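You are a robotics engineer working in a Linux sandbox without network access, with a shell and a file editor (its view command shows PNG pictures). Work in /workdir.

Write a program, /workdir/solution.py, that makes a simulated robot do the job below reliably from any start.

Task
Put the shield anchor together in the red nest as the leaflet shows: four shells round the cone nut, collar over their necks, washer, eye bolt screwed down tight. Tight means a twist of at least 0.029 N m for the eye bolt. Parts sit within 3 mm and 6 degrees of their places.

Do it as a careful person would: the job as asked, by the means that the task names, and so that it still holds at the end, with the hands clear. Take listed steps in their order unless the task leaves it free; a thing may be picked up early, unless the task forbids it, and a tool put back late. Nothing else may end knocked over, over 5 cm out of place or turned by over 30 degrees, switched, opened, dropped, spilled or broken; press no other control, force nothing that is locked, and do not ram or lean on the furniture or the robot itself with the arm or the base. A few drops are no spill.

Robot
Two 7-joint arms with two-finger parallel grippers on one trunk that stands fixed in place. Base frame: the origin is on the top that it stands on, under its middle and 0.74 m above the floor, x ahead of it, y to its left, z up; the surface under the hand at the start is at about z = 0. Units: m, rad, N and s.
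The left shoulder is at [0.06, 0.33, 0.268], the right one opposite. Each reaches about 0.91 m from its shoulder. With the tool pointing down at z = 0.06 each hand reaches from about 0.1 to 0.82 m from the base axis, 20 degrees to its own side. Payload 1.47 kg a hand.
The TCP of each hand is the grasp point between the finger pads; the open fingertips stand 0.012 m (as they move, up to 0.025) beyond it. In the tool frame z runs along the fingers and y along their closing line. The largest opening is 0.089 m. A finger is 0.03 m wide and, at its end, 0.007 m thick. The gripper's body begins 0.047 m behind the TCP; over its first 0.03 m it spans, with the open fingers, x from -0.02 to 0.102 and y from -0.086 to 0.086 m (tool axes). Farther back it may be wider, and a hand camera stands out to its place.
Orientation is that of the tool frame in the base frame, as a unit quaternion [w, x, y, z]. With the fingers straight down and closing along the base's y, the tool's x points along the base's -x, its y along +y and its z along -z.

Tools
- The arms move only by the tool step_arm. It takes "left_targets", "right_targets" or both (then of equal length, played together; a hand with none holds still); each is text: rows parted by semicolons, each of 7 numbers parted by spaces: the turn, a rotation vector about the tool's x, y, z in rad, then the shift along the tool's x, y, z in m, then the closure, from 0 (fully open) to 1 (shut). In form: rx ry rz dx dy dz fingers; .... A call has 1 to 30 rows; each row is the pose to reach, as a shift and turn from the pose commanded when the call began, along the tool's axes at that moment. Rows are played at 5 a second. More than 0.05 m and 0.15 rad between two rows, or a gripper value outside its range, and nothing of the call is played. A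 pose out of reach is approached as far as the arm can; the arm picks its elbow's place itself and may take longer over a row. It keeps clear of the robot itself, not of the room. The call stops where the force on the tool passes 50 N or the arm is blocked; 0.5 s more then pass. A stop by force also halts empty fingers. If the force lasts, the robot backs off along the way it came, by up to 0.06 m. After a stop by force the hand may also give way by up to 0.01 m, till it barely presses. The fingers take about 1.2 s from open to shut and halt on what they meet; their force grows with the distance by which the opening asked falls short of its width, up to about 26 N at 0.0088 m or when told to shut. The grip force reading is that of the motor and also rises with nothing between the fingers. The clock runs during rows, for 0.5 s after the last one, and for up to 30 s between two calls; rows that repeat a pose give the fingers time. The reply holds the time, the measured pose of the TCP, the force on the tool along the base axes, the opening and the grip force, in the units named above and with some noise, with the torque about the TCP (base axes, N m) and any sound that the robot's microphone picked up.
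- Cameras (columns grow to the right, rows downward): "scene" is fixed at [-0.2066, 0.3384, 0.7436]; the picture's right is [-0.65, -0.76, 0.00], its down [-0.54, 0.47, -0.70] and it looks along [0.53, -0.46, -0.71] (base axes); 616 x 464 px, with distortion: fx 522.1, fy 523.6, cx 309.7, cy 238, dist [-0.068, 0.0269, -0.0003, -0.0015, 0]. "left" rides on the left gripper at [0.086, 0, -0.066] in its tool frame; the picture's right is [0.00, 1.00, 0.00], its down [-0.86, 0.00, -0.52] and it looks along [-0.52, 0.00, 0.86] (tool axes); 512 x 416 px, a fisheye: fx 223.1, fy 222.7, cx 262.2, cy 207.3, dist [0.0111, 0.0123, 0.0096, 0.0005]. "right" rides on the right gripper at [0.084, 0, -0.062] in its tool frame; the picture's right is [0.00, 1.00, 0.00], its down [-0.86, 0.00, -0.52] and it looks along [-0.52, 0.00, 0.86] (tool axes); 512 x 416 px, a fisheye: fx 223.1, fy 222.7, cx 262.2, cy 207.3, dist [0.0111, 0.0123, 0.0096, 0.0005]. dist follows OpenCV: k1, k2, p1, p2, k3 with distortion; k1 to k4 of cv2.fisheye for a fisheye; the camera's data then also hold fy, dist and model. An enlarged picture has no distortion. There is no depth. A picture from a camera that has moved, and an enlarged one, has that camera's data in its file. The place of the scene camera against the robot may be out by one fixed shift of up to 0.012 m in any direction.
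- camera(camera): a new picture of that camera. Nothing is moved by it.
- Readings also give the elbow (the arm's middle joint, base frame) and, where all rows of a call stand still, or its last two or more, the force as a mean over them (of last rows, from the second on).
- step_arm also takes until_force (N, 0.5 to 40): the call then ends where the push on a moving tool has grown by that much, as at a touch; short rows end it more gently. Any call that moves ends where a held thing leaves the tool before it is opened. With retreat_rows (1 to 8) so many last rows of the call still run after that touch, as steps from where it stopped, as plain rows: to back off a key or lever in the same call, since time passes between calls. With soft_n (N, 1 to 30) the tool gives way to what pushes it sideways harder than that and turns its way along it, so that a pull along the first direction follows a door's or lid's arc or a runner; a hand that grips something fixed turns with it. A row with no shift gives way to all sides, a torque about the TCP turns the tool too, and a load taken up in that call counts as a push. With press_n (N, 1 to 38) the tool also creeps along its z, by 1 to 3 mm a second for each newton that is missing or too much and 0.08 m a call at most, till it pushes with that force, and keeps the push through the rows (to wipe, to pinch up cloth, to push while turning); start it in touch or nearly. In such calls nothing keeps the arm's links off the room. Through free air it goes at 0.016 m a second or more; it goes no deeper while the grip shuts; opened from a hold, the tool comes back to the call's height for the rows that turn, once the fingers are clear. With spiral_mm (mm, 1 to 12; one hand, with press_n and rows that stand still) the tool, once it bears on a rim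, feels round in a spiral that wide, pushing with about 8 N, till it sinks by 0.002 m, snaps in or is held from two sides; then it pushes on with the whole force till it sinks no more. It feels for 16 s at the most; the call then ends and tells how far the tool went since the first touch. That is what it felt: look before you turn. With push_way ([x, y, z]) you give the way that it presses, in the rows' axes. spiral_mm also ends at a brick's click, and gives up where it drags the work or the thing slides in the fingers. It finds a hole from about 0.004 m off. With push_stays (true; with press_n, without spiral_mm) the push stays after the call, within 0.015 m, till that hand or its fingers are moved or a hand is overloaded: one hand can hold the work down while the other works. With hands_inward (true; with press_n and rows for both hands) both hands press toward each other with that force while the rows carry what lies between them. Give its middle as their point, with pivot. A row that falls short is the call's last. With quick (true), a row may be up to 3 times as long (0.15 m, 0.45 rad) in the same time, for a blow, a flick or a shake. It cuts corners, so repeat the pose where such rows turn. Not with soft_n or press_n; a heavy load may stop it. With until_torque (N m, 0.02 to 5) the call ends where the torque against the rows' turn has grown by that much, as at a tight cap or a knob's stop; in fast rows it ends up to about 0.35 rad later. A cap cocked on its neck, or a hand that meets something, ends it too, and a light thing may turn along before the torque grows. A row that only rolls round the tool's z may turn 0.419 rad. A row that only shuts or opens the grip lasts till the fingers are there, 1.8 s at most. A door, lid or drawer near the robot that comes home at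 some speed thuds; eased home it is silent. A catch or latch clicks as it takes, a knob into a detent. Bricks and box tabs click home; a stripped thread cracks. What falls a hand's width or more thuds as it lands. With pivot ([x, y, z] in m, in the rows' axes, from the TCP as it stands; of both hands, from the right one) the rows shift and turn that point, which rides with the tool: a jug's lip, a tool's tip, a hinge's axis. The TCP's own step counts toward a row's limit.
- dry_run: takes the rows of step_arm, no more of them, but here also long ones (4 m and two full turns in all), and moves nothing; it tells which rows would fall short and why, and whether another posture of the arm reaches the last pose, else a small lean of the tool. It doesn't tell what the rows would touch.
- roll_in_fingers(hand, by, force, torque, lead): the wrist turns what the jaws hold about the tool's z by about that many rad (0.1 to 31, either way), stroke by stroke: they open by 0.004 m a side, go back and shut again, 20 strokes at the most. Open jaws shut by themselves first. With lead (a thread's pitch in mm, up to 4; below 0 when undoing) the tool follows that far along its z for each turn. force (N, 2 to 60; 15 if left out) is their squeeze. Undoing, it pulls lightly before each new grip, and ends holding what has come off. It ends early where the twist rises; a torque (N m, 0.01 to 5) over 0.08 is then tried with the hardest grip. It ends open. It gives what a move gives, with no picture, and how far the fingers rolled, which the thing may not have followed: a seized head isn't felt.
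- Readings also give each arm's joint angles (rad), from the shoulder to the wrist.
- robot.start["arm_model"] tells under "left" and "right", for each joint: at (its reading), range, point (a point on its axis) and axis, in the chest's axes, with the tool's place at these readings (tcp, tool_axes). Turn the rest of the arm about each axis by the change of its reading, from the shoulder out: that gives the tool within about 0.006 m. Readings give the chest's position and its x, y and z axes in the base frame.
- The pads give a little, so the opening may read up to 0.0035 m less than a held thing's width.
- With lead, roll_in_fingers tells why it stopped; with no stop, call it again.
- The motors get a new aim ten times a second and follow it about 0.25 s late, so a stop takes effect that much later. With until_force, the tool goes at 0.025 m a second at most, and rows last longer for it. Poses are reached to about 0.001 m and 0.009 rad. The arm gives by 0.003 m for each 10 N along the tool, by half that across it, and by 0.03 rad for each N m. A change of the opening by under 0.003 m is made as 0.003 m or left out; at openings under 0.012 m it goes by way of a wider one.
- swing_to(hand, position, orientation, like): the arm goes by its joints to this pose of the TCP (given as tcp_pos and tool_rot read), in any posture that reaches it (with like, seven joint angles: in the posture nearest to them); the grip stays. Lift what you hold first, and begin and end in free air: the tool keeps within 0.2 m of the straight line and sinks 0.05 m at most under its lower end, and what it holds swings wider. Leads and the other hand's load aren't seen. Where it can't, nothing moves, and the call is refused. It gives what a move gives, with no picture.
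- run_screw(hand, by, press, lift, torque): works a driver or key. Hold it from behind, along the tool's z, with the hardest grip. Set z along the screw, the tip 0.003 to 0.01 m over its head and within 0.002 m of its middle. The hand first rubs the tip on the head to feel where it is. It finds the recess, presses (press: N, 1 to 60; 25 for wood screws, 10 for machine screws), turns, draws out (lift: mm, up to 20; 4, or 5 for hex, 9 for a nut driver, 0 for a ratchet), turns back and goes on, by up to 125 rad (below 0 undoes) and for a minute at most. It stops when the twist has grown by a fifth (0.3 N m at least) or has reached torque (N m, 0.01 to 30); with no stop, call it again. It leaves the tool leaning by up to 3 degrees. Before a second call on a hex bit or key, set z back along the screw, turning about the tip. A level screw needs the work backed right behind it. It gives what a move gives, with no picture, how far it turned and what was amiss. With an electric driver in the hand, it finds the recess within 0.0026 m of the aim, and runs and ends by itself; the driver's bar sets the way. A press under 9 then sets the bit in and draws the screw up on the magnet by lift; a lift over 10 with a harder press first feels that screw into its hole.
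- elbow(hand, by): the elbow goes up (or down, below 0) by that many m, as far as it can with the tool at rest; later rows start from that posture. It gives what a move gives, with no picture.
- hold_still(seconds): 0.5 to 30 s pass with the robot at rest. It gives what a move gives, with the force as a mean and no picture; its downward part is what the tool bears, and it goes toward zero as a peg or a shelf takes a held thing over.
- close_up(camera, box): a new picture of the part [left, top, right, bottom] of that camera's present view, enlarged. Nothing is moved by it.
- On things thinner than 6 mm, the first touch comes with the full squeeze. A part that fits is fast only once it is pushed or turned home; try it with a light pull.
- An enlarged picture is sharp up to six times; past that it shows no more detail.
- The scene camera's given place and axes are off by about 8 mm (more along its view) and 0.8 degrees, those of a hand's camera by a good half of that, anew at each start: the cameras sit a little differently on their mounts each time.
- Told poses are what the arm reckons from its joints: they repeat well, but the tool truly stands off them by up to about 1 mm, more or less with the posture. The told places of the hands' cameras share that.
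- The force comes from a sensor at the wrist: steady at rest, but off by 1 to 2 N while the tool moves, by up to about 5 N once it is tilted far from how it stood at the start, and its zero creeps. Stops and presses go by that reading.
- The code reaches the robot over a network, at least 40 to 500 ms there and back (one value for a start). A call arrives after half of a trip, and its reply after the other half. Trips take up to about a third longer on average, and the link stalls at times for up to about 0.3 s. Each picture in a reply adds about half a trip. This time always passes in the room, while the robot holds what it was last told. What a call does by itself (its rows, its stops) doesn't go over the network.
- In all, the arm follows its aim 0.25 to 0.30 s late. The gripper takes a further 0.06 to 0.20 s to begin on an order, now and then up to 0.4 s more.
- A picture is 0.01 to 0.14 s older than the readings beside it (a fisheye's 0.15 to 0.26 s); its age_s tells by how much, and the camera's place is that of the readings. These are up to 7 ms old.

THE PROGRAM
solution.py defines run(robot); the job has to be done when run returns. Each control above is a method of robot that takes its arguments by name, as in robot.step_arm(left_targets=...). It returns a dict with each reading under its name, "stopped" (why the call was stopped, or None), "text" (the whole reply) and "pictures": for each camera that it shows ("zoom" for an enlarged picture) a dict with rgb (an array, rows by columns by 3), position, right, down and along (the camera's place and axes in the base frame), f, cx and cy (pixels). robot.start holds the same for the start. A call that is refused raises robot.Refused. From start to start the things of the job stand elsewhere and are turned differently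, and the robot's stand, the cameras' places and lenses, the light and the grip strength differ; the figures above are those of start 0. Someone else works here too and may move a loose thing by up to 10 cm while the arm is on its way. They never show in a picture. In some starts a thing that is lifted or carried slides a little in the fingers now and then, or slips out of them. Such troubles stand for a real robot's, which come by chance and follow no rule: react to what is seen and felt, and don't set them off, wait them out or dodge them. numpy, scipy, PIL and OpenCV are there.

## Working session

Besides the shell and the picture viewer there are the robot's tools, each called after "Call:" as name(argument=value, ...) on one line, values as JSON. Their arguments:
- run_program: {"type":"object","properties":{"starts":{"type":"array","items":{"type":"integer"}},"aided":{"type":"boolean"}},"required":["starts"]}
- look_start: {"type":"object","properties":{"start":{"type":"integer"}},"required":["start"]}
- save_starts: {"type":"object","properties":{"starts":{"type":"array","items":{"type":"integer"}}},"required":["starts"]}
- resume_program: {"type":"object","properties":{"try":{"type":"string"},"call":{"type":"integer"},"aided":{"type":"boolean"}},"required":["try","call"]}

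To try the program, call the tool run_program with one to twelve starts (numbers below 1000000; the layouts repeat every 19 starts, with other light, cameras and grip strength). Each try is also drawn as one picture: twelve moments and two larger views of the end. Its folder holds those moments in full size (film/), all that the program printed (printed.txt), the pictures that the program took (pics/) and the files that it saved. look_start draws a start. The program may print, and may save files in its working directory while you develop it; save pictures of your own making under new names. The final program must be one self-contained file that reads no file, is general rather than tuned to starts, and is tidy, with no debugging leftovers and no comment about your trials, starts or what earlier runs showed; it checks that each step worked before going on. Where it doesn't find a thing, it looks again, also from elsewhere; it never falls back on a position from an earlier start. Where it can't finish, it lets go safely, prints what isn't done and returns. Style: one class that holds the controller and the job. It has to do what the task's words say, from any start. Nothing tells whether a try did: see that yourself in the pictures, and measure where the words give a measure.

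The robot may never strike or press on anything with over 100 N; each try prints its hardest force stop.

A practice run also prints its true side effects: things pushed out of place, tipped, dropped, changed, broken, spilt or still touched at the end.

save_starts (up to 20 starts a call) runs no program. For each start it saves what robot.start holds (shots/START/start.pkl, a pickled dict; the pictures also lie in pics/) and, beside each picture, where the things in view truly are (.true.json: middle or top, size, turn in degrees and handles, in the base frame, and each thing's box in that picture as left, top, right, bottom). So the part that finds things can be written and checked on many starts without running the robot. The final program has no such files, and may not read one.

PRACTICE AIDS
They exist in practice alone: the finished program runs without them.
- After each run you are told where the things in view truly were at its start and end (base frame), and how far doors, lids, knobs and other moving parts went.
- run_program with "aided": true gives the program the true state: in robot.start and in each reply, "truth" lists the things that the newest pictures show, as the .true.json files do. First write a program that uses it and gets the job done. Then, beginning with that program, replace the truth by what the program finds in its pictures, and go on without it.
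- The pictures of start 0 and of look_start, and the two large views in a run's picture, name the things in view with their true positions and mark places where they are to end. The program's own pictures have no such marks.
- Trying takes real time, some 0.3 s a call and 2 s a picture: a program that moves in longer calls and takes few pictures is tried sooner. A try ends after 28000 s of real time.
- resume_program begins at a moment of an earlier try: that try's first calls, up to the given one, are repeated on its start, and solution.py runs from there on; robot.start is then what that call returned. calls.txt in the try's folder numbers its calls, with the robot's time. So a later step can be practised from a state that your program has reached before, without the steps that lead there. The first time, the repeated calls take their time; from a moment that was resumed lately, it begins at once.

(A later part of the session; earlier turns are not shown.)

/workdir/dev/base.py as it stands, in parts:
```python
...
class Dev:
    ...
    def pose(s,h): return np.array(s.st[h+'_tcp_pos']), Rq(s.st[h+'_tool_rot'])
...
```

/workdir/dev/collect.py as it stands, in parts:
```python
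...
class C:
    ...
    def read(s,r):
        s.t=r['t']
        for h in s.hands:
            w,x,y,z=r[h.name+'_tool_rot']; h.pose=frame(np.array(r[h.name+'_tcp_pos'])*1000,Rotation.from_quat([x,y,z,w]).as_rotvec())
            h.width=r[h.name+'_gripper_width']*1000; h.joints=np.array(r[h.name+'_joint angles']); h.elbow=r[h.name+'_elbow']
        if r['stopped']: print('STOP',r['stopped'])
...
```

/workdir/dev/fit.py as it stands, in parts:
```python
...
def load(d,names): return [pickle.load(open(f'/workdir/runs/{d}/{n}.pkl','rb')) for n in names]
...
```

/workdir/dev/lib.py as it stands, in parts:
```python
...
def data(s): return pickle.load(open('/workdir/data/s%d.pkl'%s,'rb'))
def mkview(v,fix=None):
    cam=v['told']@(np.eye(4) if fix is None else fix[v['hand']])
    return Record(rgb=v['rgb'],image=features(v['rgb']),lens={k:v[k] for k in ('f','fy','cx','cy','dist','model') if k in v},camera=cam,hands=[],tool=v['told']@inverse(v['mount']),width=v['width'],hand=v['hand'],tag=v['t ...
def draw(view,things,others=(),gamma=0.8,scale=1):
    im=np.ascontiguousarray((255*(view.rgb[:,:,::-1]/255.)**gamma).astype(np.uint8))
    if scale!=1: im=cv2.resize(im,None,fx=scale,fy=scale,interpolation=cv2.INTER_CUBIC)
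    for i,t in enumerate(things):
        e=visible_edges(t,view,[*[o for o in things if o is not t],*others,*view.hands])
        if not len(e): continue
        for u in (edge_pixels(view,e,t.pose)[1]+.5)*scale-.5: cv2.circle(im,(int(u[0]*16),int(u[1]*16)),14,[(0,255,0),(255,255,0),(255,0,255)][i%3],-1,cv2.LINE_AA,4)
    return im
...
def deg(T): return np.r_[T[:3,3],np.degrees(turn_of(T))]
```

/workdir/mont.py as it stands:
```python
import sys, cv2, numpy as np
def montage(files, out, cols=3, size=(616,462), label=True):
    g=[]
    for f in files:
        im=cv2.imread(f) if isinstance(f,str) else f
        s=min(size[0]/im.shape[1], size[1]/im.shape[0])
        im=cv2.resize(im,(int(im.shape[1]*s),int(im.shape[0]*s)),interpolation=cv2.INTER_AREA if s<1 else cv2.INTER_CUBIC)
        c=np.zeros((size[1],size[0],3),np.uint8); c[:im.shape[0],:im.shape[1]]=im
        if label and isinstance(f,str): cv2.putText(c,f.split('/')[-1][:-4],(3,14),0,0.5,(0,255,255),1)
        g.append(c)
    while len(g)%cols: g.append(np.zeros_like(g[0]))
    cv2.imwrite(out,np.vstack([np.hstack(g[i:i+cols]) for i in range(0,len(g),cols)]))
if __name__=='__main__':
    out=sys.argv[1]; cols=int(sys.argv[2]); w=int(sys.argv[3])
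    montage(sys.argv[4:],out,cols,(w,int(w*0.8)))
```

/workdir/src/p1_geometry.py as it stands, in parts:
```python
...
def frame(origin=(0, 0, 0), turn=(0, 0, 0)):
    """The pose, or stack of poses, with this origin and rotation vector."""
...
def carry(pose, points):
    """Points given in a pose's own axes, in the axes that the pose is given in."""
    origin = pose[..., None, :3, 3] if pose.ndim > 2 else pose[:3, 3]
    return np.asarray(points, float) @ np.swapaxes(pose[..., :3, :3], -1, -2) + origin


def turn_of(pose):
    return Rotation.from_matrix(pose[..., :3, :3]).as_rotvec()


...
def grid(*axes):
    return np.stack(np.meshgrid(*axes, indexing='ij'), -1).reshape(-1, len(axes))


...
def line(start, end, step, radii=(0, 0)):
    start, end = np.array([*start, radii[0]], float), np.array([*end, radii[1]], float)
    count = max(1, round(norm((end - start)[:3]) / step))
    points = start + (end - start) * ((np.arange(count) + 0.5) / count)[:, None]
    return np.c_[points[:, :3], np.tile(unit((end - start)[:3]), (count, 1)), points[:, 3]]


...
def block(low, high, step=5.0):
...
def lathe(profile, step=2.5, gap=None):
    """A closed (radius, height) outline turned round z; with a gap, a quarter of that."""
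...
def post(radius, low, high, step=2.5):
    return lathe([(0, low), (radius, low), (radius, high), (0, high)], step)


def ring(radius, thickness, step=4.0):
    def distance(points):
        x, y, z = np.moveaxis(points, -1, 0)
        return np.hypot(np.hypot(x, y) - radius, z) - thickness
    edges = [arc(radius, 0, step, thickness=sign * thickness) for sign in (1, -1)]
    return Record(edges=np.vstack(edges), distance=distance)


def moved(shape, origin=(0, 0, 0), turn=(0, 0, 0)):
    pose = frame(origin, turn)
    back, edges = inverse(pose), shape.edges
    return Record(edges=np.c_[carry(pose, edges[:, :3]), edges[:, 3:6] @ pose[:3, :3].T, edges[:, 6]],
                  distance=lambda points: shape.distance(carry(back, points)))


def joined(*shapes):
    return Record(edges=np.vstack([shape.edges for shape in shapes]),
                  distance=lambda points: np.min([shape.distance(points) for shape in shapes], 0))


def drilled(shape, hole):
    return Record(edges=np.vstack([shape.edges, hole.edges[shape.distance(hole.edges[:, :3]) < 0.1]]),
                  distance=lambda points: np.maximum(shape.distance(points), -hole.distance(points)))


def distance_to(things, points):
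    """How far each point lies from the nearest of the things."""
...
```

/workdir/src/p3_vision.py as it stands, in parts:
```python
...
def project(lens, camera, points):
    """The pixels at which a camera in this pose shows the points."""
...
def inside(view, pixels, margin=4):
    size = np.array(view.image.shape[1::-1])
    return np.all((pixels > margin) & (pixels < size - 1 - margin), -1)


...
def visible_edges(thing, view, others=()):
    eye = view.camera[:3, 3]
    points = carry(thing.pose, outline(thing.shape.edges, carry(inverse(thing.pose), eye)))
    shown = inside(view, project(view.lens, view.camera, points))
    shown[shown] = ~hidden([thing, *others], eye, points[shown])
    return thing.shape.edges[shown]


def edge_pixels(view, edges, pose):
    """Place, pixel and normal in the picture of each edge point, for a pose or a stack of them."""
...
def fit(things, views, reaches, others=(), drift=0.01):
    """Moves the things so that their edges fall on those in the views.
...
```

View /workdir/v/a.png

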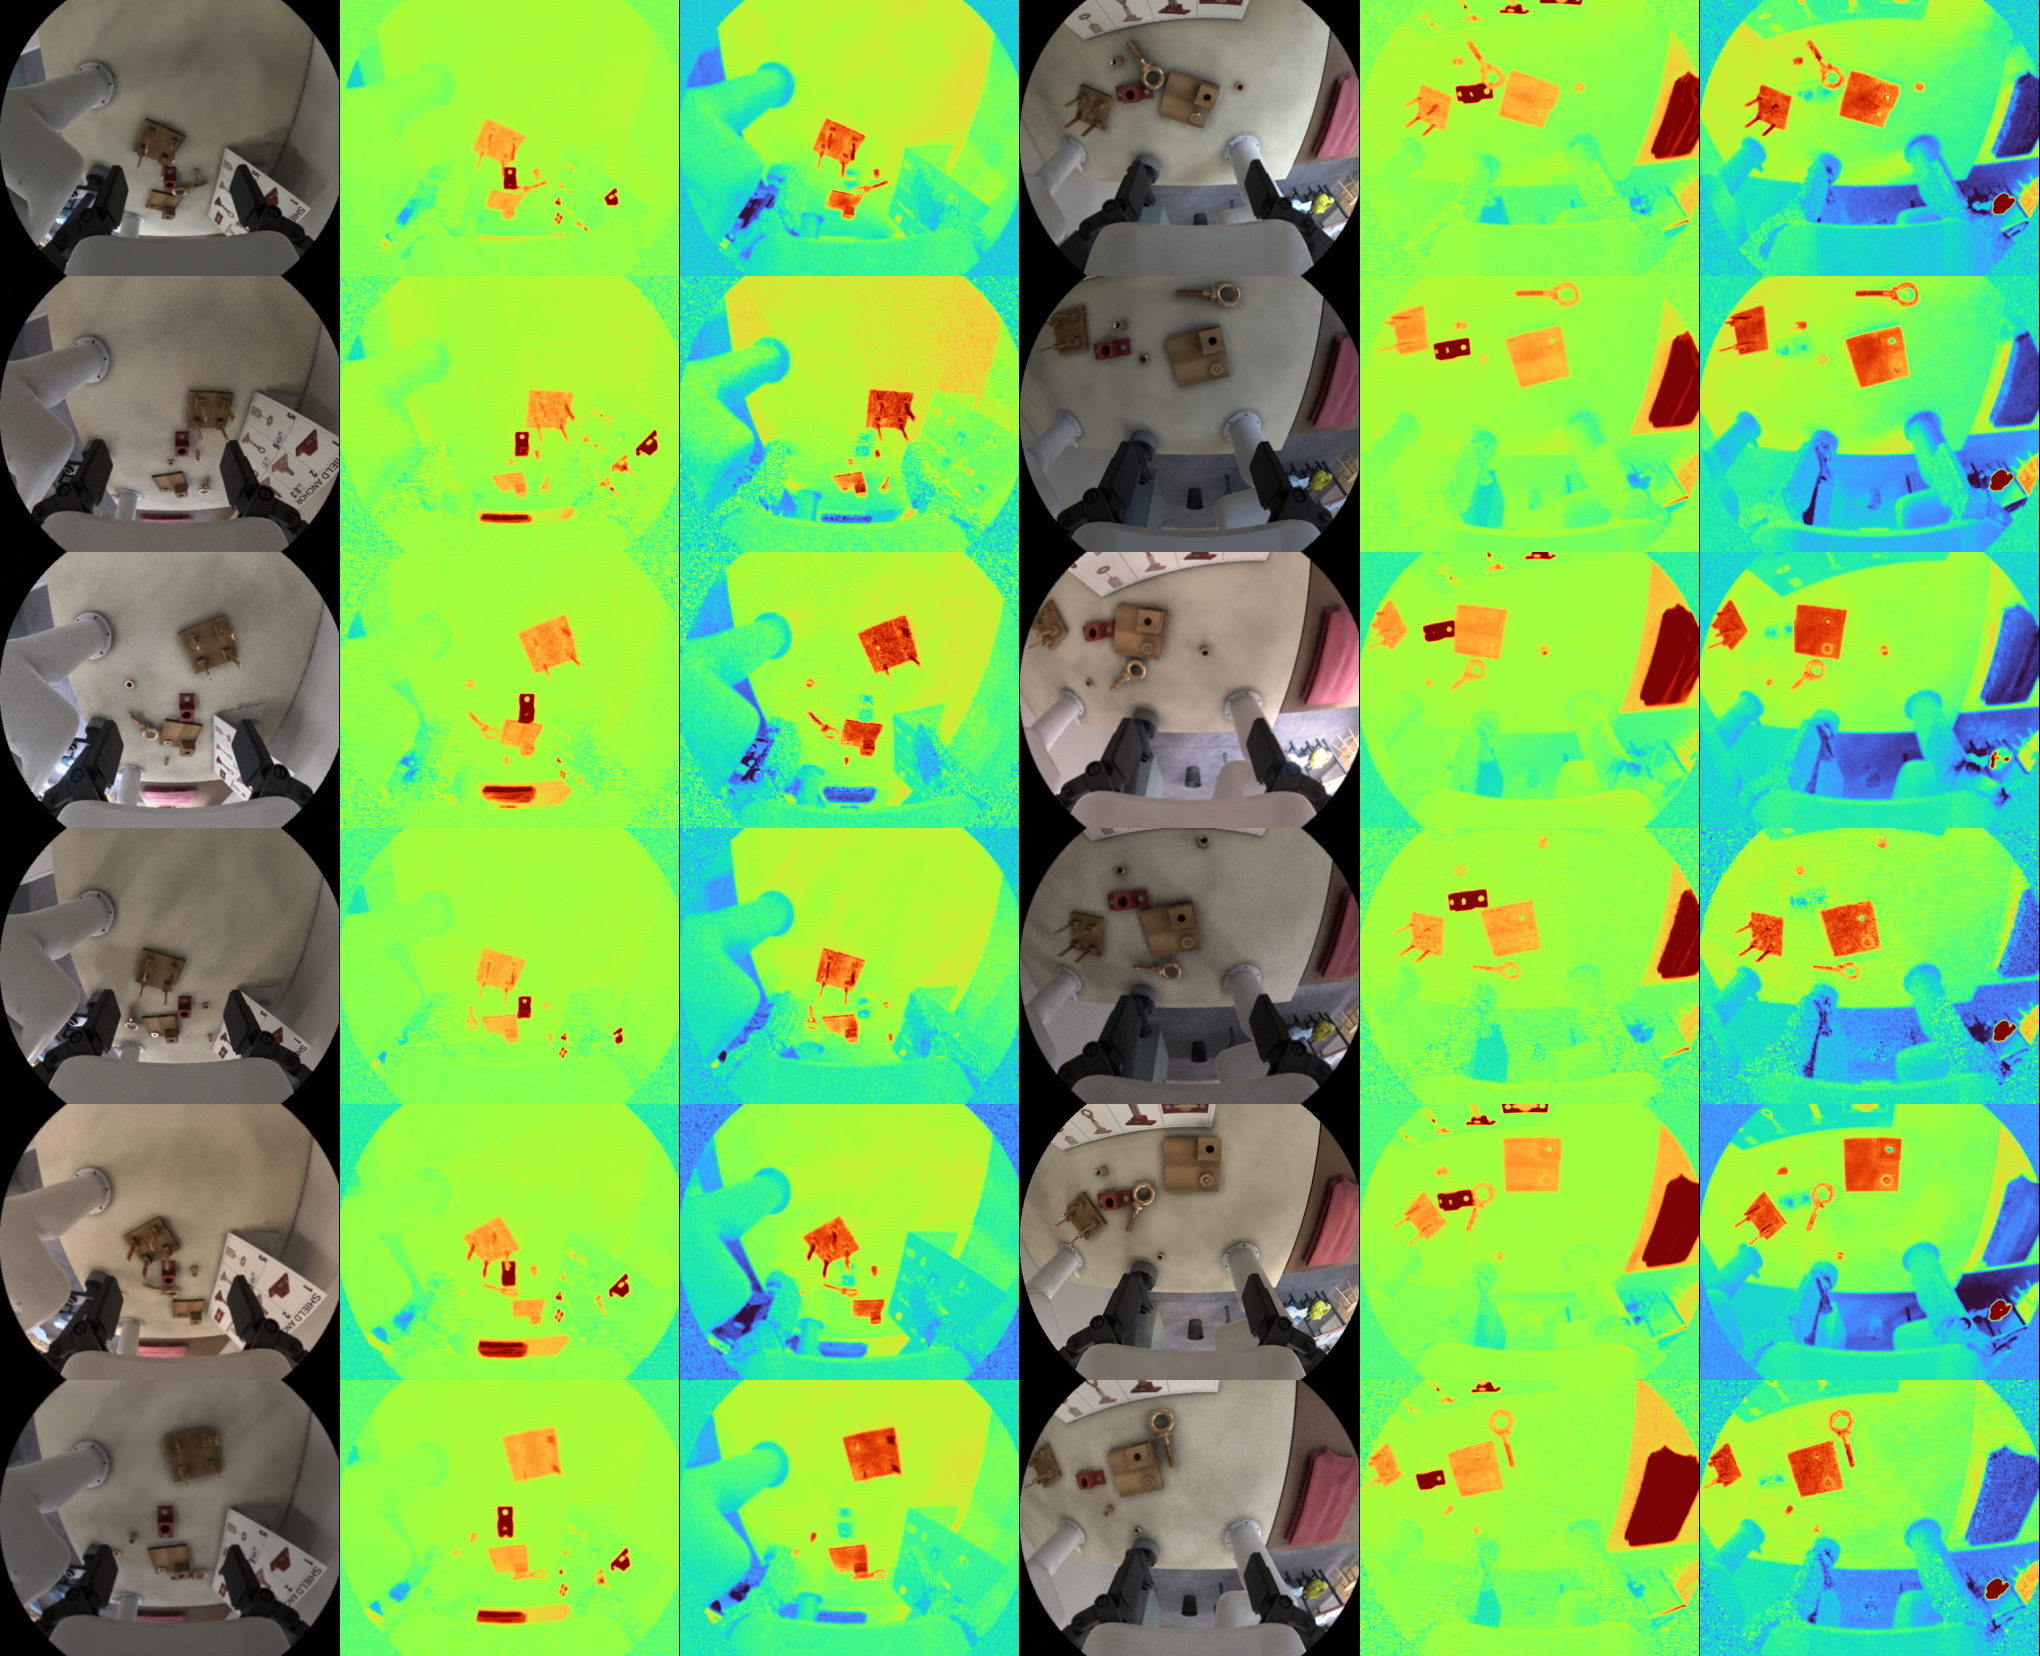

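```bash
cd /workdir/src; cat > p2_models.py <<'E'
# ------------------------------------------------------------------------------ models

OPEN = 88.8                       # the widest opening of the fingers
PITCH = 2.0                       # of the eye bolt's thread
LYING = (0, PI / 2, 0)            # the turn that lays a part's own z along x
FLIPPED = (PI, 0, 0)


def fingertip(width):
    """How far the fingertips stand beyond the TCP at this opening."""
    return np.sqrt(55 ** 2 - ((width - 17) / 2) ** 2) - 31


def finger_outline():
    """Those edges of the open fingers that the hand's own camera sees well."""
    ends = [((16.7, 2.5, 0), (16.7, 6.4, 0), 1), ((16.7, 6.94, -2), (16.7, 6.94, -35), 2.5),
            ((16.7, 2.5, -37.3), (16.7, 6.4, -37.3), 1.3), ((15.5, 0, -5), (15.5, 0, -33), 3.5),
            ((-13.7, 0, -4), (-13.7, 0, -33), 2.5), ((11, 0, 1.18), (-11, 0, 1.18), 2.2),
            ((11, 0, -36.1), (-11, 0, -36.1), 2.8)]
    edges = np.vstack([line(*end) for end in ends]) + (0, 44.35, 8.66, 0, 0, 0, 0)
    return Record(edges=np.vstack([edges, edges * (1, -1, 1, 1, -1, 1, 1)]),
                  distance=lambda points: np.ones(points.shape[:-1]))


def hand_shape(width):
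    """The fingers, their links, the body, the camera and the wrist, in the tool frame."""
    y, z = width / 2, fingertip(width)
    finger = joined(block((-15, y, z - 38), (15, y + 7, z), 4),
                    block((-8, y + 7, z - 38), (8, y + 14, z - 11), 6),
                    block((-13, y, z - 56), (13, y + 22, z - 38), 8),
                    block((-17, 0.6 * y + 5, -47), (17, 0.85 * y + 38, z - 56), 10))
    return joined(finger, moved(finger, turn=(0, 0, PI)),
                  block((-20, -0.6 * y - 59, -80), (20, 0.6 * y + 59, -47), 12),
                  block((-38, -58, -150), (38, 58, -72), 16),
                  block((66, -17, -82), (102, 17, -47), 12),
                  block((38, -9, -130), (92, 9, -82), 16),
                  post(48, -300, -150, 30))


def kind(shape, colour='brass', rests=(), headings=(-PI, PI), step=3.0):
    """What is known of a sort of thing: its shape, its colour and the ways it may lie."""
    low, high = shape.edges[:, :3].min(0) - 7, shape.edges[:, :3].max(0) + 7
    points = np.random.default_rng(0).uniform(low, high, (40000, 3))
    depth = shape.distance(points)
    return Record(shape=shape, colour=colour, rests=rests or [frame()], headings=headings, step=step,
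                  size=norm(high - low) / 2, middle=(low + high) / 2,
                  body=points[depth < 0][:48], halo=points[(depth > 4) & (depth < 7)][:48])


SHELL_SHAPE = lathe([(11, 0), (12.8, 0), (12.8, 82), (11.1, 82), (11.1, 90), (9.5, 92),
                     (8.3, 92), (8.3, 33), (9.7, 30)], 2.0, gap=0.55)
SHELL_SLOTS = [frame((x - 9.5, y, 14)) for x in (-34, 34) for y in (-32, 32)]
WASHER_PEG = frame((34, -36, 23))

NEST = kind(joined(drilled(block((-22, -22, 8.5), (22, 22, 37), 4),
                           lathe([(0, 12.5), (13.15, 12.5), (13.15, 35), (15.45, 37), (15.45, 40), (0, 40)], 3)),
                   block((-22, -54, 0), (22, 54, 8.5)),
                   *[moved(post(7.5, 8.5, 14, 8), (0, y, 0)) for y in (-38, 38)]),
            'red', headings=(-PI / 2, PI / 2), step=4.0)
SHELL_HOLDER = kind(joined(block((-62, -58, 0), (62, 58, 14), 8),
                           *[block((x - 8.8, y - 15, 14), (x + 8.8, y + 15, 38), 10)
                             for x in (-34, 34) for y in (-32, 32)]),
                    headings=(PI / 2, 3 * PI / 2), step=6.0)
BOLT_HOLDER = kind(joined(block((-66, -66, 0), (66, 66, 14), 8),
                          drilled(block((12, 12, 14), (60, 60, 58), 6), moved(post(8.4, 14, 58.05, 4), (36, 36, 0))),
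                          moved(post(5.3, 14, 28, 6), (34, -36, 0))), step=6.0)
LEAFLET = kind(moved(block((0, -210, 0), (3, 210, 300), 20), turn=(0, 0.49, 0)),
               'paper', headings=(-0.6, 0.6), step=10.0)
NUT = kind(lathe([(8.5, 0), (13, 0), (13, 5), (10.8, 5), (9.4, 35), (8.5, 35)], 2.0),
           rests=[frame(), frame((0, 0, 35), FLIPPED), frame((-17, 0, 13.5), (0, PI / 2 + 0.12, 0))])
SHELL = kind(SHELL_SHAPE, rests=[frame((-46, 0, 12.8), LYING), frame((46, 0, -6.2), (0, -PI / 2, 0))])
COLLAR = kind(lathe([(11.3, 0), (13.15, 0), (13.15, 11), (12.15, 12), (8.7, 12), (8.7, 10), (11.3, 10)], 2.0),
              rests=[frame(), frame((0, 0, 12), FLIPPED), frame((-6, 0, 13.15), LYING)])
WASHER = kind(lathe([(8.5, 0), (15, 0), (15, 3), (8.5, 3)], 2.0))
BOLT = kind(joined(lathe([(0, -80), (6.8, -80), (7.8, -78.5), (7.8, 0), (17.5, 0), (17.5, 4), (11, 11), (0, 11)], 3),
                   moved(ring(24.3, 6.2), (0, 0, 36.5), (PI / 2, 0, 0))),
            rests=[frame((0, 0, 17.5), LYING) @ frame(turn=(0, 0, PI / 2 + roll)) for roll in (-0.4, 0, 0.4)])


def thing(name, sort, pose=None):
    return Record(name=name, kind=sort, shape=sort.shape, pose=pose, match=0.0)


def loosened(item, shift, tilt, spin=None, lift=None, axes=None):
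    """The thing, with the slack for a fit: sideways, up, and about the level and upright axes."""
    item.axes = frame(carry(item.pose, item.kind.middle)) if axes is None else axes
    item.slack = np.array([shift, shift, shift if lift is None else lift,
                           tilt, tilt, tilt if spin is None else spin])
    return item


E
cat >> p3_vision.py <<'E'
def edge_field(view, blur):
    """Per pixel, how clear an edge is near, with its direction as twice the angle."""
    slope = cv2.Sobel(view.image, -1, 1, 0) + 1j * cv2.Sobel(view.image, -1, 0, 1)
    field = np.sum(slope ** 2, 2) / 64
    field = np.dstack([field.real, field.imag]) / (abs(field)[..., None] + 0.03 ** 2)
    return cv2.GaussianBlur(field, (0, 0), blur) * np.hypot(1, blur / 1.5)


def look_up(view, image, pixels):
    """The image's values at the pixels, and zero outside the picture."""
    shown = inside(view, pixels, 1)
    column, row = np.moveaxis(np.where(shown[..., None], pixels + 0.5, 0).astype(int), -1, 0)
    values = image[row, column]
    values[~shown] = 0
    return values


def edge_score(poses, views, edges, blur):
    """For each pose, how well the edges given per view lie on edges there, to within the blur in mm."""
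    score = np.zeros(len(poses))
    for view, some in zip(views, edges):
        if len(some):
            points, pixels, normals = edge_pixels(view, some[::len(some) // 120 + 1], poses)
            scale = view.lens['f'] / norm(points[0].mean(0) - view.camera[:3, 3])
            field = look_up(view, edge_field(view, max(1.0, blur * scale)), pixels)
            x, y = np.moveaxis(normals, -1, 0)
            score += np.mean(field[..., 0] * (x * x - y * y) + field[..., 1] * 2 * x * y, 1)
    return score


def align(item, views, others=()):
    """Brings a thing near its edges from as far off as its slack, by trying ever closer poses."""
    random = np.random.default_rng(0)
    edges = [visible_edges(item, view, [*others, *view.hands]) for view in views]
    blur = max(item.slack[:3].max(), item.slack[3:5].max() * item.kind.size / 2)
    twists = np.zeros((1, 6))
    for share in (1, 0.5, 0.25, 0.12):
        twists = np.vstack([twists, random.choice(twists, 300) + random.normal(0, share * item.slack, (300, 6))])
        poses = item.axes @ frame(twists[:, :3], twists[:, 3:]) @ inverse(item.axes) @ item.pose
        score = edge_score(poses, views, edges, 0.3 * share * blur)
        order = np.argsort(0.004 * np.sum((twists / item.slack) ** 2, 1) - score / len(views))
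        twists = twists[order[:12]]
    item.pose = poses[order[0]]


def colour_map(view, colour):
    """Per pixel of a wide view: 1 for that colour, -1 for the bare table, else 0."""
    pixels = project(view.lens, view.camera, grid(np.arange(50, 400, 10), np.arange(-420, 420, 10), [0]))
    samples = look_up(view, view.image, pixels)
    table = np.median(samples[samples[:, 0] > 0.85 * np.percentile(samples[:, 0], 90)], 0)
    bright, red, yellow = np.moveaxis(view.image - table, -1, 0)
    pale = yellow < -0.4 * table[2] / (1 + table[2]) - 0.02
    own = {'brass': (red > 0.11) & (red < 0.7), 'red': red > 0.6, 'paper': pale & (bright > -0.6)}[colour]
    return own * 1.0 - ((abs(red) < 0.07) & ~pale & (bright > -0.7))


def evidence(views, maps, points):
    """From -1 to 1: whether the views agree that something of the maps' colour is at the points."""
    votes = np.array([look_up(view, image, project(view.lens, view.camera, points))
                      for view, image in zip(views, maps)])
    return np.clip((votes.sum(0) + np.minimum(votes, 0).sum(0)) / np.maximum(abs(votes).sum(0), 2), -1, 1)


def search(sort, views, others, cells, height=0.0):
    """The likeliest ways in which such a thing lies over the cells at this height, best first."""
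    maps = [colour_map(view, sort.colour) for view in views]
    poses = [np.zeros((0, 4, 4))]
    for rest in sort.rests:
        core = carry(rest, sort.body)
        core = core[np.argmin(norm(core[:, :2], axis=1) + 0.5 * core[:, 2])]
        points = np.c_[cells, np.full(len(cells), height + core[2])]
        points = points[evidence(views, maps, points) > 0.2]
        points = points[distance_to(others, points) > 2]
        round_part = sort in (NUT, COLLAR, WASHER) and abs(rest[2, 2]) > 0.9
        headings = [0] if round_part else np.arange(*sort.headings, 1.5 * sort.step / sort.size)
        poses += [frame(points, (0, 0, heading)) @ frame(-core) @ rest for heading in headings]
    poses = np.concatenate(poses)
    if len(poses) > 3000:
        poses = poses[np.argsort(-evidence(views, maps, carry(poses, sort.body[:10])).mean(1))[:3000]]
    if not len(poses):
        return []
    body, halo = carry(poses, sort.body), carry(poses, sort.halo)
    filled = np.where(distance_to(others, body) < 0, -1, evidence(views, maps, body)).mean(1)
    spilt = ((evidence(views, maps, halo) > 0.5) & (halo[..., 2] > height) & (distance_to(others, halo) > 5)).mean(1)
    keep = np.argsort(0.5 * spilt - filled)[:400]
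    poses, score = poses[keep], (filled - 0.5 * spilt)[keep]
    score += 2 * edge_score(poses, views, [sort.shape.edges] * len(views), sort.step / 2) / len(views)
    found = []
    while len(found) < 5 and score.max() > 0.3:
        best = poses[score.argmax()]
        item = loosened(thing('', sort, best), sort.step, 0.002, sort.step / sort.size, 0.2)
        align(item, views, others)
        fit([loosened(item, sort.step, 0.002, 0.2, 0.2)], views, (sort.step, 3, 3), others, 0.7)
        item.filled = evidence(views, maps, carry(item.pose, sort.body)).mean()
        item.merit = item.match + 0.5 * score.max()
        found.append(item)
        probe = sort.body[:, 2:] * (0, 0, 1) if sort in (NUT, COLLAR, WASHER) else sort.body
        score[norm(carry(poses, probe) - carry(best, probe), axis=-1).mean(1) < 3 * sort.step] = 0
    return sorted(found, key=lambda item: -item.merit)


E
cd ../dev; cat > cal_fing.py <<'E'
from lib import *
C=pickle.load(open('/workdir/data/cal_nest.pkl','rb')); out={}; Ds=[]
F=Record(shape=finger_outline(),size=60,middle=np.zeros(3))
for s in range(19):
    D=data(s); out[s]={}
    for h in ('left','right'):
        V=[v for v in D['views'] if v['hand']==h and v['width']>80 and v['tag'] in('start','fingw','fing')]; W=[mkview(v) for v in V]; M=V[0]['mount']
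        for w in W: w.camera=M
        t=thing('f',F,frame()); t.axes=frame((0,0,-10),turn_of(M)); t.slack=np.array([3.5,3.5,7,.008,.008,.008]); t0=time.time()
        align(t,[w for w in W if w.tag!='fing']); fit([t],[w for w in W if w.tag!='fing'],(2,1.5,1)); m0=t.match
        fit([t],[w for w in W if w.tag=='fing'],(1.5,1,.6,.4,.3))
        fix=inverse(M)@inverse(t.pose)@M; out[s][h]=fix
        d=M@C[s][h]@inverse(fix)@inverse(M); Ds.append(deg(d))
        print(s,h[0],'%.2f %.2f'%(m0,t.match),deg(fix),'diff in tool',deg(d),carry(d,[0,0,120])-[0,0,120],'%.1fs'%(time.time()-t0))
print(np.median(Ds,0),np.std(Ds,0))
pickle.dump(out,open('/workdir/data/cal_fing.pkl','wb'))
E
OMP_NUM_THREADS=1 python3 cal_fing.py
```

```text
0 l 0.93 0.93 [-4.7   0.97 -4.13  0.15  0.17  0.15] diff in tool [ 0.49 -0.36 -0.54  0.11 -0.1   0.16] [ 0.28 -0.59 -0.54] 0.4s
0 r 0.86 0.92 [ -2.08   2.56 -17.3   -0.06   0.07   0.53] diff in tool [-0.68 -0.22 -0.63  0.07 -0.22 -0.18] [-1.14 -0.35 -0.63] 0.3s
1 l 0.91 0.99 [ -2.6    2.34 -11.88   0.11  -0.08   0.11] diff in tool [-0.3  -0.89 -0.09  0.03 -0.1   0.01] [-0.51 -0.96 -0.09] 0.3s
1 r 0.90 0.98 [-0.21 -0.99 -0.15 -0.41 -0.45  0.39] diff in tool [-0.59  0.15 -0.19 -0.   -0.01 -0.17] [-0.6   0.15 -0.19] 0.3s
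2 l 0.94 0.96 [-1.05  1.68  2.45 -0.34  0.37  0.12] diff in tool [ 0.48  0.64  0.36  0.11 -0.15  0.31] [0.18 0.4  0.36] 0.3s
2 r 0.93 0.96 [-3.99 -3.16  0.81  0.23 -0.03 -0.06] diff in tool [-0.28 -0.22 -0.59 -0.25 -0.01 -0.04] [-0.31  0.31 -0.59] 0.3s
3 l 0.86 1.00 [ 5.73  3.74  2.91  0.28  0.51 -0.19] diff in tool [ 0.83 -0.21 -0.03  0.06 -0.07  0.25] [ 0.69 -0.34 -0.03] 0.3s
3 r 0.95 0.93 [-1.06  1.32  5.71 -0.36  0.33 -0.09] diff in tool [-0.04 -0.72 -0.43  0.   -0.02 -0.14] [-0.09 -0.73 -0.43] 0.3s
4 l 0.94 0.99 [-2.14  0.98  5.49 -0.32  0.35 -0.2 ] diff in tool [-0.09  1.05  0.26 -0.01  0.08  0.04] [0.07 1.06 0.26] 0.3s
4 r 0.84 0.98 [-2.27  3.03 -7.12  0.45  0.06  0.06] diff in tool [ 1.22  0.03 -0.45 -0.11 -0.18  0.  ] [ 0.85  0.26 -0.45] 0.3s
5 l 0.92 0.95 [-2.47 -2.59  6.66 -0.29 -0.12  0.13] diff in tool [ 0.51 -0.11  0.3  -0.02  0.03 -0.02] [ 0.56 -0.06  0.3 ] 0.3s
5 r 0.96 0.98 [-2.48  4.99  3.45  0.08 -0.06  0.19] diff in tool [-0.29 -0.38  0.18 -0.07  0.02 -0.08] [-0.26 -0.22  0.18] 0.3s
6 l 0.93 0.97 [ 1.02  1.45 -2.79 -0.42 -0.08 -0.33] diff in tool [-0.75 -0.45 -0.16  0.1  -0.2   0.05] [-1.17 -0.66 -0.16] 0.3s
6 r 0.92 0.97 [ 2.09 -2.2  -3.29 -0.1  -0.48  0.49] diff in tool [-0.02  0.08  0.63 -0.06 -0.1  -0.25] [-0.23  0.22  0.62] 0.3s
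7 l 0.94 0.99 [-3.2  -0.89  4.55 -0.31 -0.18  0.15] diff in tool [-0.15  0.19 -0.33 -0.02 -0.22  0.31] [-0.6   0.23 -0.34] 0.3s
7 r 0.84 0.96 [-0.45  2.26  1.01  0.72 -0.08 -0.12] diff in tool [ 0.51  0.34 -0.25 -0.12 -0.05  0.84] [ 0.39  0.6  -0.25] 0.3s
8 l 0.90 0.97 [ 2.83  2.56  2.6  -0.58  0.25 -0.29] diff in tool [0.61 0.26 0.06 0.08 0.08 0.23] [0.77 0.1  0.06] 0.3s
8 r 0.94 0.94 [  2.08   8.94 -11.32   0.2   -0.08  -0.26] diff in tool [ 0.55 -0.81 -0.06 -0.09 -0.1   0.31] [ 0.35 -0.63 -0.06] 0.3s
9 l 0.89 0.95 [-0.02 -0.72  2.59  0.12  0.31  0.1 ] diff in tool [-0.81  0.36 -0.01  0.05 -0.11  0.07] [-1.04  0.26 -0.01] 0.3s
9 r 0.91 0.97 [-1.63 -0.38  6.14 -0.1  -0.49 -0.06] diff in tool [-0.68  0.42 -0.06 -0.04 -0.02  0.06] [-0.72  0.51 -0.06] 0.3s
10 l 0.91 0.95 [ 1.7   5.33 -3.38  0.88 -0.16 -0.13] diff in tool [ 0.61  0.32 -0.27  0.09 -0.06 -0.  ] [ 0.49  0.14 -0.27] 0.3s
10 r 0.93 0.98 [-0.03  0.64  5.47 -0.26  0.08  0.33] diff in tool [-0.48 -0.42 -0.45 -0.04  0.06  0.  ] [-0.35 -0.33 -0.45] 0.3s
11 l 0.85 0.95 [ 0.21 -2.69  1.82  0.19  0.6   0.05] diff in tool [ 0.33  0.61 -0.01  0.08  0.03  0.19] [ 0.4   0.44 -0.01] 0.3s
11 r 0.90 0.93 [ 2.57 -0.05 -2.95 -0.23 -0.05 -0.02] diff in tool [ 0.48 -0.08 -0.08 -0.05  0.02 -0.01] [ 0.52  0.02 -0.08] 0.3s
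12 l 0.82 0.96 [-0.99 -4.33 -0.4  -0.11  0.22  0.09] diff in tool [-0.04 -0.49 -0.79  0.01 -0.15  0.02] [-0.35 -0.52 -0.79] 0.3s
12 r 0.88 0.97 [ 2.57 -3.61 -3.87  0.06 -0.1   0.1 ] diff in tool [-0.75  0.02 -0.06 -0.08 -0.04  0.24] [-0.84  0.19 -0.06] 0.3s
13 l 0.91 0.97 [ 0.93 -1.91 -3.86 -0.13 -0.18  0.27] diff in tool [ 0.41 -0.5  -0.   -0.02 -0.06  0.07] [ 0.29 -0.45 -0.  ] 0.3s
13 r 0.87 0.92 [ -0.59   3.91 -11.85  -0.21   0.34   0.02] diff in tool [-0.22 -0.12  0.21 -0.04 -0.25  0.13] [-0.74 -0.03  0.21] 0.3s
14 l 0.89 0.97 [-1.66 -0.78 -2.11 -0.32 -0.25  0.07] diff in tool [-0.73  0.88 -0.04  0.01 -0.06  0.05] [-0.86  0.87 -0.04] 0.3s
14 r 0.94 0.98 [ 1.46  2.77 -4.4   0.05 -0.3  -0.2 ] diff in tool [ 0.53  0.82 -0.01 -0.15 -0.21 -0.03] [ 0.08  1.13 -0.01] 0.3s
15 l 0.97 0.93 [-3.64 -0.96  0.2   0.3   0.12  0.18] diff in tool [-0.94 -0.37 -0.4   0.1  -0.15 -0.05] [-1.24 -0.57 -0.4 ] 0.3s
15 r 0.91 0.97 [ 2.14 -5.91 -1.93  0.31 -0.17 -0.41] diff in tool [-0.69  0.44 -0.7  -0.   -0.12 -0.15] [-0.94  0.44 -0.7 ] 0.3s
16 l 0.93 0.98 [-2.69 -1.44  0.95  0.49  0.11  0.33] diff in tool [-0.68  0.11 -0.23  0.09 -0.08  0.23] [-0.85 -0.07 -0.23] 0.3s
16 r 0.84 0.96 [  0.24   3.69 -11.09   0.34   0.01   0.07] diff in tool [-0.    0.46 -0.04 -0.02 -0.33  0.16] [-0.69  0.5  -0.04] 0.3s
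17 l 0.87 0.90 [ 1.42  1.06 -1.28  0.07  0.47 -0.02] diff in tool [-0.25  0.76 -1.01  0.03 -0.18  0.12] [-0.63  0.69 -1.01] 0.3s
17 r 0.86 0.97 [ 0.16 -4.81 -5.07  0.1  -0.21 -0.08] diff in tool [ 0.37  0.16 -0.04 -0.1  -0.07 -0.22] [ 0.23  0.37 -0.04] 0.3s
18 l 0.87 1.00 [-1.66 -4.23  2.22 -0.28  0.1  -0.13] diff in tool [ 0.11 -0.46 -0.09  0.11 -0.07  0.06] [-0.03 -0.69 -0.09] 0.3s
18 r 0.89 0.97 [ 0.26 -1.7  -7.17  0.1  -0.3  -0.3 ] diff in tool [-0.66 -0.61 -0.2  -0.02 -0.16  0.  ] [-1.   -0.55 -0.21] 0.3s
[-0.07  0.02 -0.09 -0.   -0.07  0.04] [0.55 0.49 0.33 0.08 0.09 0.19]
```

```bash
cd /workdir/dev; cat > t_search.py <<'E'
from lib import *
import json
C=pickle.load(open('/workdir/data/cal_fing.pkl','rb')); ims=[]
def truth(s):
    T={}
    for f in glob.glob(f'/workdir/shots/{s}/pics/*.true.json'):
        for t in json.load(open(f))['things']: T[t['name']]=t
    return T
def cells(st): return grid(np.arange(-120,660,st),np.arange(-480,500,st))
for s in map(int,sys.argv[1:]):
    D=data(s); V=[mkview(v,C[s]) for v in D['views'] if v['tag'] in('back','park')]; T=truth(s); world=[]; o=[]; t0=time.time()
    for v in V: v.hands=[Record(shape=hand_shape(88.8),pose=v.tool)]
    for name,k,tn,c in (('L',LEAFLET,'shield anchor leaflet',(96,0,0)),('N',NEST,None,0),('BH',BOLT_HOLDER,'eye bolt holder',(0,0,0)),('SH',SHELL_HOLDER,'shell holder',(0,0,0)),('B',BOLT,'eye bolt',(0,0,-6.5)),('nut',NUT,'cone nut',(0,0,17.5)),('col',COLLAR,'shield collar',(0,0,6))):
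        F=search(k,V,world,cells(k.step))
        if not F: o.append(name+' NONE'); continue
        t=F[0]; world.append(t)
        if k is SHELL_HOLDER: world+=[thing('s',SHELL,t.pose@p) for p in SHELL_SLOTS]
        if k is BOLT_HOLDER: world.append(thing('w',WASHER,t.pose@WASHER_PEG))
        e=norm(carry(t.pose,c)[:2]-np.array(T[tn]['centre'][:2])*1000) if tn else norm(t.pose[:2,3]-D['nest'][:2])
        o.append('%s e%.0f m%.2f f%.2f M%.2f/%.2f'%(name,e,t.match,t.filled,t.merit,F[1].merit if len(F)>1 else 0)+(' z%.1f'%t.pose[2,2] if k in(NUT,COLLAR) else ''))
    print(s,'|'.join(o),'%.0fs'%(time.time()-t0),flush=True)
    cv2.imwrite('/workdir/v/s%d.png'%s,np.hstack([draw(v,world,scale=1.5) for v in V if v.tag=='back']))
E
export OMP_NUM_THREADS=1; python3 t_search.py 0 2 4 6 8 10 12 14 16 18 > /tmp/a.txt 2>&1 & python3 t_search.py 1 3 5 7 9 11 13 15 17 > /tmp/b.txt 2>&1; wait; sort -n /tmp/a.txt /tmp/b.txt
```

```text
                 ^^^^^^^^^^^^^^^^^^^^^^^^^^^^^
                 ^^^^^^^^^^^^^^^^^^^^^^^^^^^^^
    F=search(k,V,world,cells(k.step))
    F=search(k,V,world,cells(k.step))
    round_part = sort in (NUT, COLLAR, WASHER) and abs(rest[2, 2]) > 0.9
    round_part = sort in (NUT, COLLAR, WASHER) and abs(rest[2, 2]) > 0.9
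  File "/workdir/dev/t_search.py", line 14, in <module>
  File "/workdir/dev/t_search.py", line 14, in <module>
  File "/workdir/src/p3_vision.py", line 214, in search
  File "/workdir/src/p3_vision.py", line 214, in search
Traceback (most recent call last):
Traceback (most recent call last):
ValueError: operands could not be broadcast together with shapes (234,7) (148,7) 
ValueError: operands could not be broadcast together with shapes (234,7) (148,7) 
```

```bash
cd /workdir/src; python3 - <<'E'
s=open('p2_models.py').read()
s=s.replace("headings=(-PI, PI), step=3.0):","headings=(-PI, PI), step=3.0, round=False):").replace("headings=headings, step=step,\n                  size","headings=headings, step=step,\n                  round=round, size")
s=s.replace("PI / 2 + 0.12, 0))])","PI / 2 + 0.12, 0))], round=True)").replace("frame((-6, 0, 13.15), LYING)])","frame((-6, 0, 13.15), LYING)], round=True)").replace("(8.5, 3)], 2.0))","(8.5, 3)], 2.0), round=True)")
open('p2_models.py','w').write(s)
s=open('p3_vision.py').read()
s=s.replace("sort in (NUT, COLLAR, WASHER)","sort.round")
open('p3_vision.py','w').write(s)
E
cd ../dev; export OMP_NUM_THREADS=1; python3 t_search.py 0 2 4 6 8 10 12 14 16 18 > /tmp/a.txt 2>&1 & python3 t_search.py 1 3 5 7 9 11 13 15 17 > /tmp/b.txt 2>&1; wait; sort -n /tmp/a.txt /tmp/b.txt
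```

```text
                                                                                                                                        ^^^^^^^^^^^^^^^^
                                                                                                                                        ^^^^^^^^^^^^^^^^
    o.append('%s e%.0f m%.2f f%.2f M%.2f/%.2f'%(name,e,t.match,t.filled,t.merit,F[1].merit if len(F)>1 else 0)+(' z%.1f'%t.pose[2,2] if k in(NUT,COLLAR) else ''))
    o.append('%s e%.0f m%.2f f%.2f M%.2f/%.2f'%(name,e,t.match,t.filled,t.merit,F[1].merit if len(F)>1 else 0)+(' z%.1f'%t.pose[2,2] if k in(NUT,COLLAR) else ''))
  File "/workdir/dev/t_search.py", line 20, in <module>
  File "/workdir/dev/t_search.py", line 20, in <module>
Traceback (most recent call last):
Traceback (most recent call last):
ValueError: operands could not be broadcast together with shapes (234,7) (148,7) 
ValueError: operands could not be broadcast together with shapes (234,7) (148,7) 
```

```bash
cd /workdir/dev; sed -i 's/if k in(NUT,COLLAR)/if k.round/' t_search.py; export OMP_NUM_THREADS=1; python3 t_search.py 0 2 4 6 8 10 12 14 16 18 > /tmp/a.txt 2>&1 & python3 t_search.py 1 3 5 7 9 11 13 15 17 > /tmp/b.txt 2>&1; wait; sort -n /tmp/a.txt /tmp/b.txt
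```

```text
0 L e582 m0.20 f0.96 M0.63/0.62|N e3 m0.50 f0.95 M1.48/1.26|BH e2 m0.80 f1.00 M1.81/1.50|SH e1 m0.76 f1.00 M1.58/1.27|B e2 m0.68 f0.98 M1.34/1.05|nut e2 m0.59 f0.98 M1.52/1.14 z1.0|col e332 m0.56 f1.00 M1.24/1.24 z-0.0 49s
1 L e656 m0.28 f1.00 M0.70/0.57|N e9 m0.79 f0.98 M1.86/1.63|BH e2 m0.88 f0.98 M1.88/1.35|SH e1 m0.88 f1.00 M1.77/1.42|B e1 m0.78 f0.92 M1.69/1.19|nut e1 m0.66 f0.97 M1.60/1.22 z1.0|col e1 m0.74 f0.74 M1.60/1.27 z-1.0 49s
2 L e679 m0.19 f0.93 M0.60/0.56|N e8 m0.76 f0.98 M1.86/1.60|BH e1 m0.86 f1.00 M1.59/1.30|SH e2 m0.84 f1.00 M1.73/1.45|B e66 m0.50 f0.79 M1.03/0.89|nut e2 m0.68 f1.00 M1.70/1.11 z1.0|col e280 m0.68 f1.00 M1.37/1.37 z0.0 50s
3 L e623 m0.24 f0.82 M0.68/0.67|N e4 m0.72 f0.99 M1.81/1.58|BH e1 m0.83 f0.98 M1.78/1.33|SH e1 m0.80 f1.00 M1.66/1.45|B e333 m0.39 f0.79 M0.70/0.68|nut e2 m0.61 f0.80 M1.53/1.17 z1.0|col e1 m0.55 f0.94 M1.68/1.42 z1.0 46s
4 L e642 m0.29 f0.96 M0.69/0.63|N e4 m0.70 f0.98 M1.76/1.53|BH e2 m0.84 f0.98 M1.69/1.21|SH e2 m0.73 f0.98 M1.54/1.24|B e208 m0.37 f0.74 M0.75/0.66|nut e2 m0.63 f0.88 M1.58/1.10 z1.0|col e3 m0.53 f0.74 M1.48/1.33 z1.0 50s
5 L e631 m0.38 f0.89 M0.81/0.75|N e2 m0.75 f0.99 M1.78/1.59|BH e1 m0.78 f1.00 M1.48/1.41|SH e0 m0.83 f0.98 M1.69/1.40|B e1 m0.72 f0.93 M1.44/1.19|nut e0 m0.75 f0.84 M1.39/1.10 z-0.1|col e252 m0.66 f1.00 M1.45/1.35 z0.0 52s
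6 L e621 m0.34 f0.94 M0.74/0.68|N e6 m0.65 f0.98 M1.69/1.47|BH e4 m0.84 f0.98 M1.65/1.41|SH e3 m0.79 f0.98 M1.61/1.33|B e4 m0.68 f0.92 M1.40/1.13|nut e151 m0.69 f0.72 M1.33/1.11 z-0.1|col e73 m0.51 f1.00 M1.29/1.23 z-0.0 52s
7 L e523 m0.34 f0.94 M0.75/0.63|N e4 m0.62 f0.97 M1.68/1.43|BH e2 m0.80 f1.00 M1.74/1.21|SH e3 m0.74 f0.98 M1.53/1.30|B e8 m0.51 f0.68 M1.05/0.98|nut e4 m0.52 f0.84 M1.28/0.90 z1.0|col e2 m0.62 f0.80 M1.52/1.22 z-1.0 55s
8 L e621 m0.22 f0.85 M0.62/0.57|N e6 m0.67 f0.98 M1.71/1.50|BH e0 m0.85 f1.00 M1.73/1.52|SH e1 m0.82 f1.00 M1.62/1.36|B e0 m0.77 f1.00 M1.48/1.37|nut e0 m0.63 f0.86 M1.45/0.94 z1.0|col e1 m0.65 f0.81 M1.61/1.36 z-1.0 46s
9 L e606 m0.30 f0.92 M0.70/0.62|N e5 m0.71 f0.98 M1.81/1.62|BH e2 m0.84 f0.98 M1.74/1.30|SH e2 m0.83 f1.00 M1.67/1.44|B e2 m0.78 f0.94 M1.55/0.73|nut e3 m0.70 f0.97 M1.45/0.99 z1.0|col e251 m0.59 f0.99 M1.33/1.25 z-0.0 49s
10 L e563 m0.39 f0.94 M0.85/0.70|N e3 m0.72 f0.98 M1.77/1.57|BH e1 m0.83 f0.94 M1.68/1.47|SH e1 m0.79 f1.00 M1.61/1.38|B e187 m0.32 f0.64 M0.86/0.79|nut e0 m0.61 f0.92 M1.44/1.15 z1.0|col e1 m0.52 f0.90 M1.56/1.28 z-1.0 45s
11 L e615 m0.31 f0.86 M0.71/0.70|N e3 m0.74 f0.97 M1.81/1.62|BH e1 m0.83 f0.98 M1.70/1.13|SH e2 m0.79 f1.00 M1.61/1.38|B e2 m0.80 f1.00 M1.61/1.12|nut e449 m0.57 f0.67 M1.03/1.01 z-0.1|col e1 m0.57 f0.95 M1.69/1.33 z1.0 43s
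12 L e594 m0.31 f0.86 M0.75/0.69|N e3 m0.61 f0.98 M1.59/1.40|BH e2 m0.83 f1.00 M1.85/1.24|SH e2 m0.81 f1.00 M1.69/1.33|B e3 m0.65 f0.96 M1.34/0.86|nut e131 m0.42 f0.48 M0.95/0.95 z-0.1|col e308 m0.45 f1.00 M1.22/1.16 z0.0 50s
13 L e111 m0.47 f0.68 M0.82/0.67|N e3 m0.66 f0.95 M1.58/1.36|BH e2 m0.86 f1.00 M1.84/1.39|SH e2 m0.82 f1.00 M1.67/1.15|B e62 m0.42 f0.93 M0.88/0.86|nut e2 m0.60 f0.89 M1.50/1.04 z1.0|col e387 m0.65 f1.00 M1.35/1.29 z-0.0 51s
14 L e605 m0.23 f0.65 M0.63/0.63|N e4 m0.64 f0.97 M1.67/1.44|BH e2 m0.83 f1.00 M1.83/1.42|SH e3 m0.82 f1.00 M1.64/1.48|B e2 m0.62 f0.95 M1.35/1.27|nut e3 m0.59 f0.88 M1.55/0.94 z1.0|col e3 m0.51 f0.82 M1.31/1.21 z-1.0 51s
15 L e589 m0.26 f0.98 M0.64/0.63|N e5 m0.66 f0.98 M1.73/1.50|BH e3 m0.80 f0.95 M1.58/1.10|SH e3 m0.83 f1.00 M1.71/1.38|B e4 m0.63 f0.95 M1.15/1.01|nut e3 m0.68 f0.90 M1.44/1.02 z-0.1|col e3 m0.49 f0.79 M1.46/1.06 z-1.0 44s
16 L e595 m0.25 f0.83 M0.58/0.55|N e6 m0.61 f0.92 M1.57/1.30|BH e2 m0.76 f1.00 M1.72/1.23|SH e1 m0.85 f0.98 M1.70/1.45|B e399 m0.30 f0.61 M0.66/0.66|nut e104 m0.50 f0.44 M1.02/0.98 z-0.1|col e391 m0.56 f0.89 M1.35/1.31 z-0.0 51s
17 L e633 m0.34 f0.96 M0.73/0.71|N e2 m0.54 f0.96 M1.56/1.29|BH e3 m0.77 f0.98 M1.71/1.15|SH e3 m0.72 f1.00 M1.54/1.31|B e467 m0.37 f0.98 M0.72/0.69|nut e567 m0.44 f1.00 M0.86/0.75 z-0.1|col e270 m0.64 f0.85 M1.32/1.16 z0.0 65s
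18 L e599 m0.25 f0.56 M0.50/0.49|N e6 m0.63 f0.86 M1.46/1.25|BH e2 m0.83 f1.00 M1.69/1.23|SH e2 m0.83 f1.00 M1.60/1.41|B e72 m0.40 f0.76 M0.81/0.80|nut e278 m0.65 f0.90 M1.21/1.19 z-0.1|col e120 m0.67 f0.78 M1.61/1.53 z-0.0 54s
```

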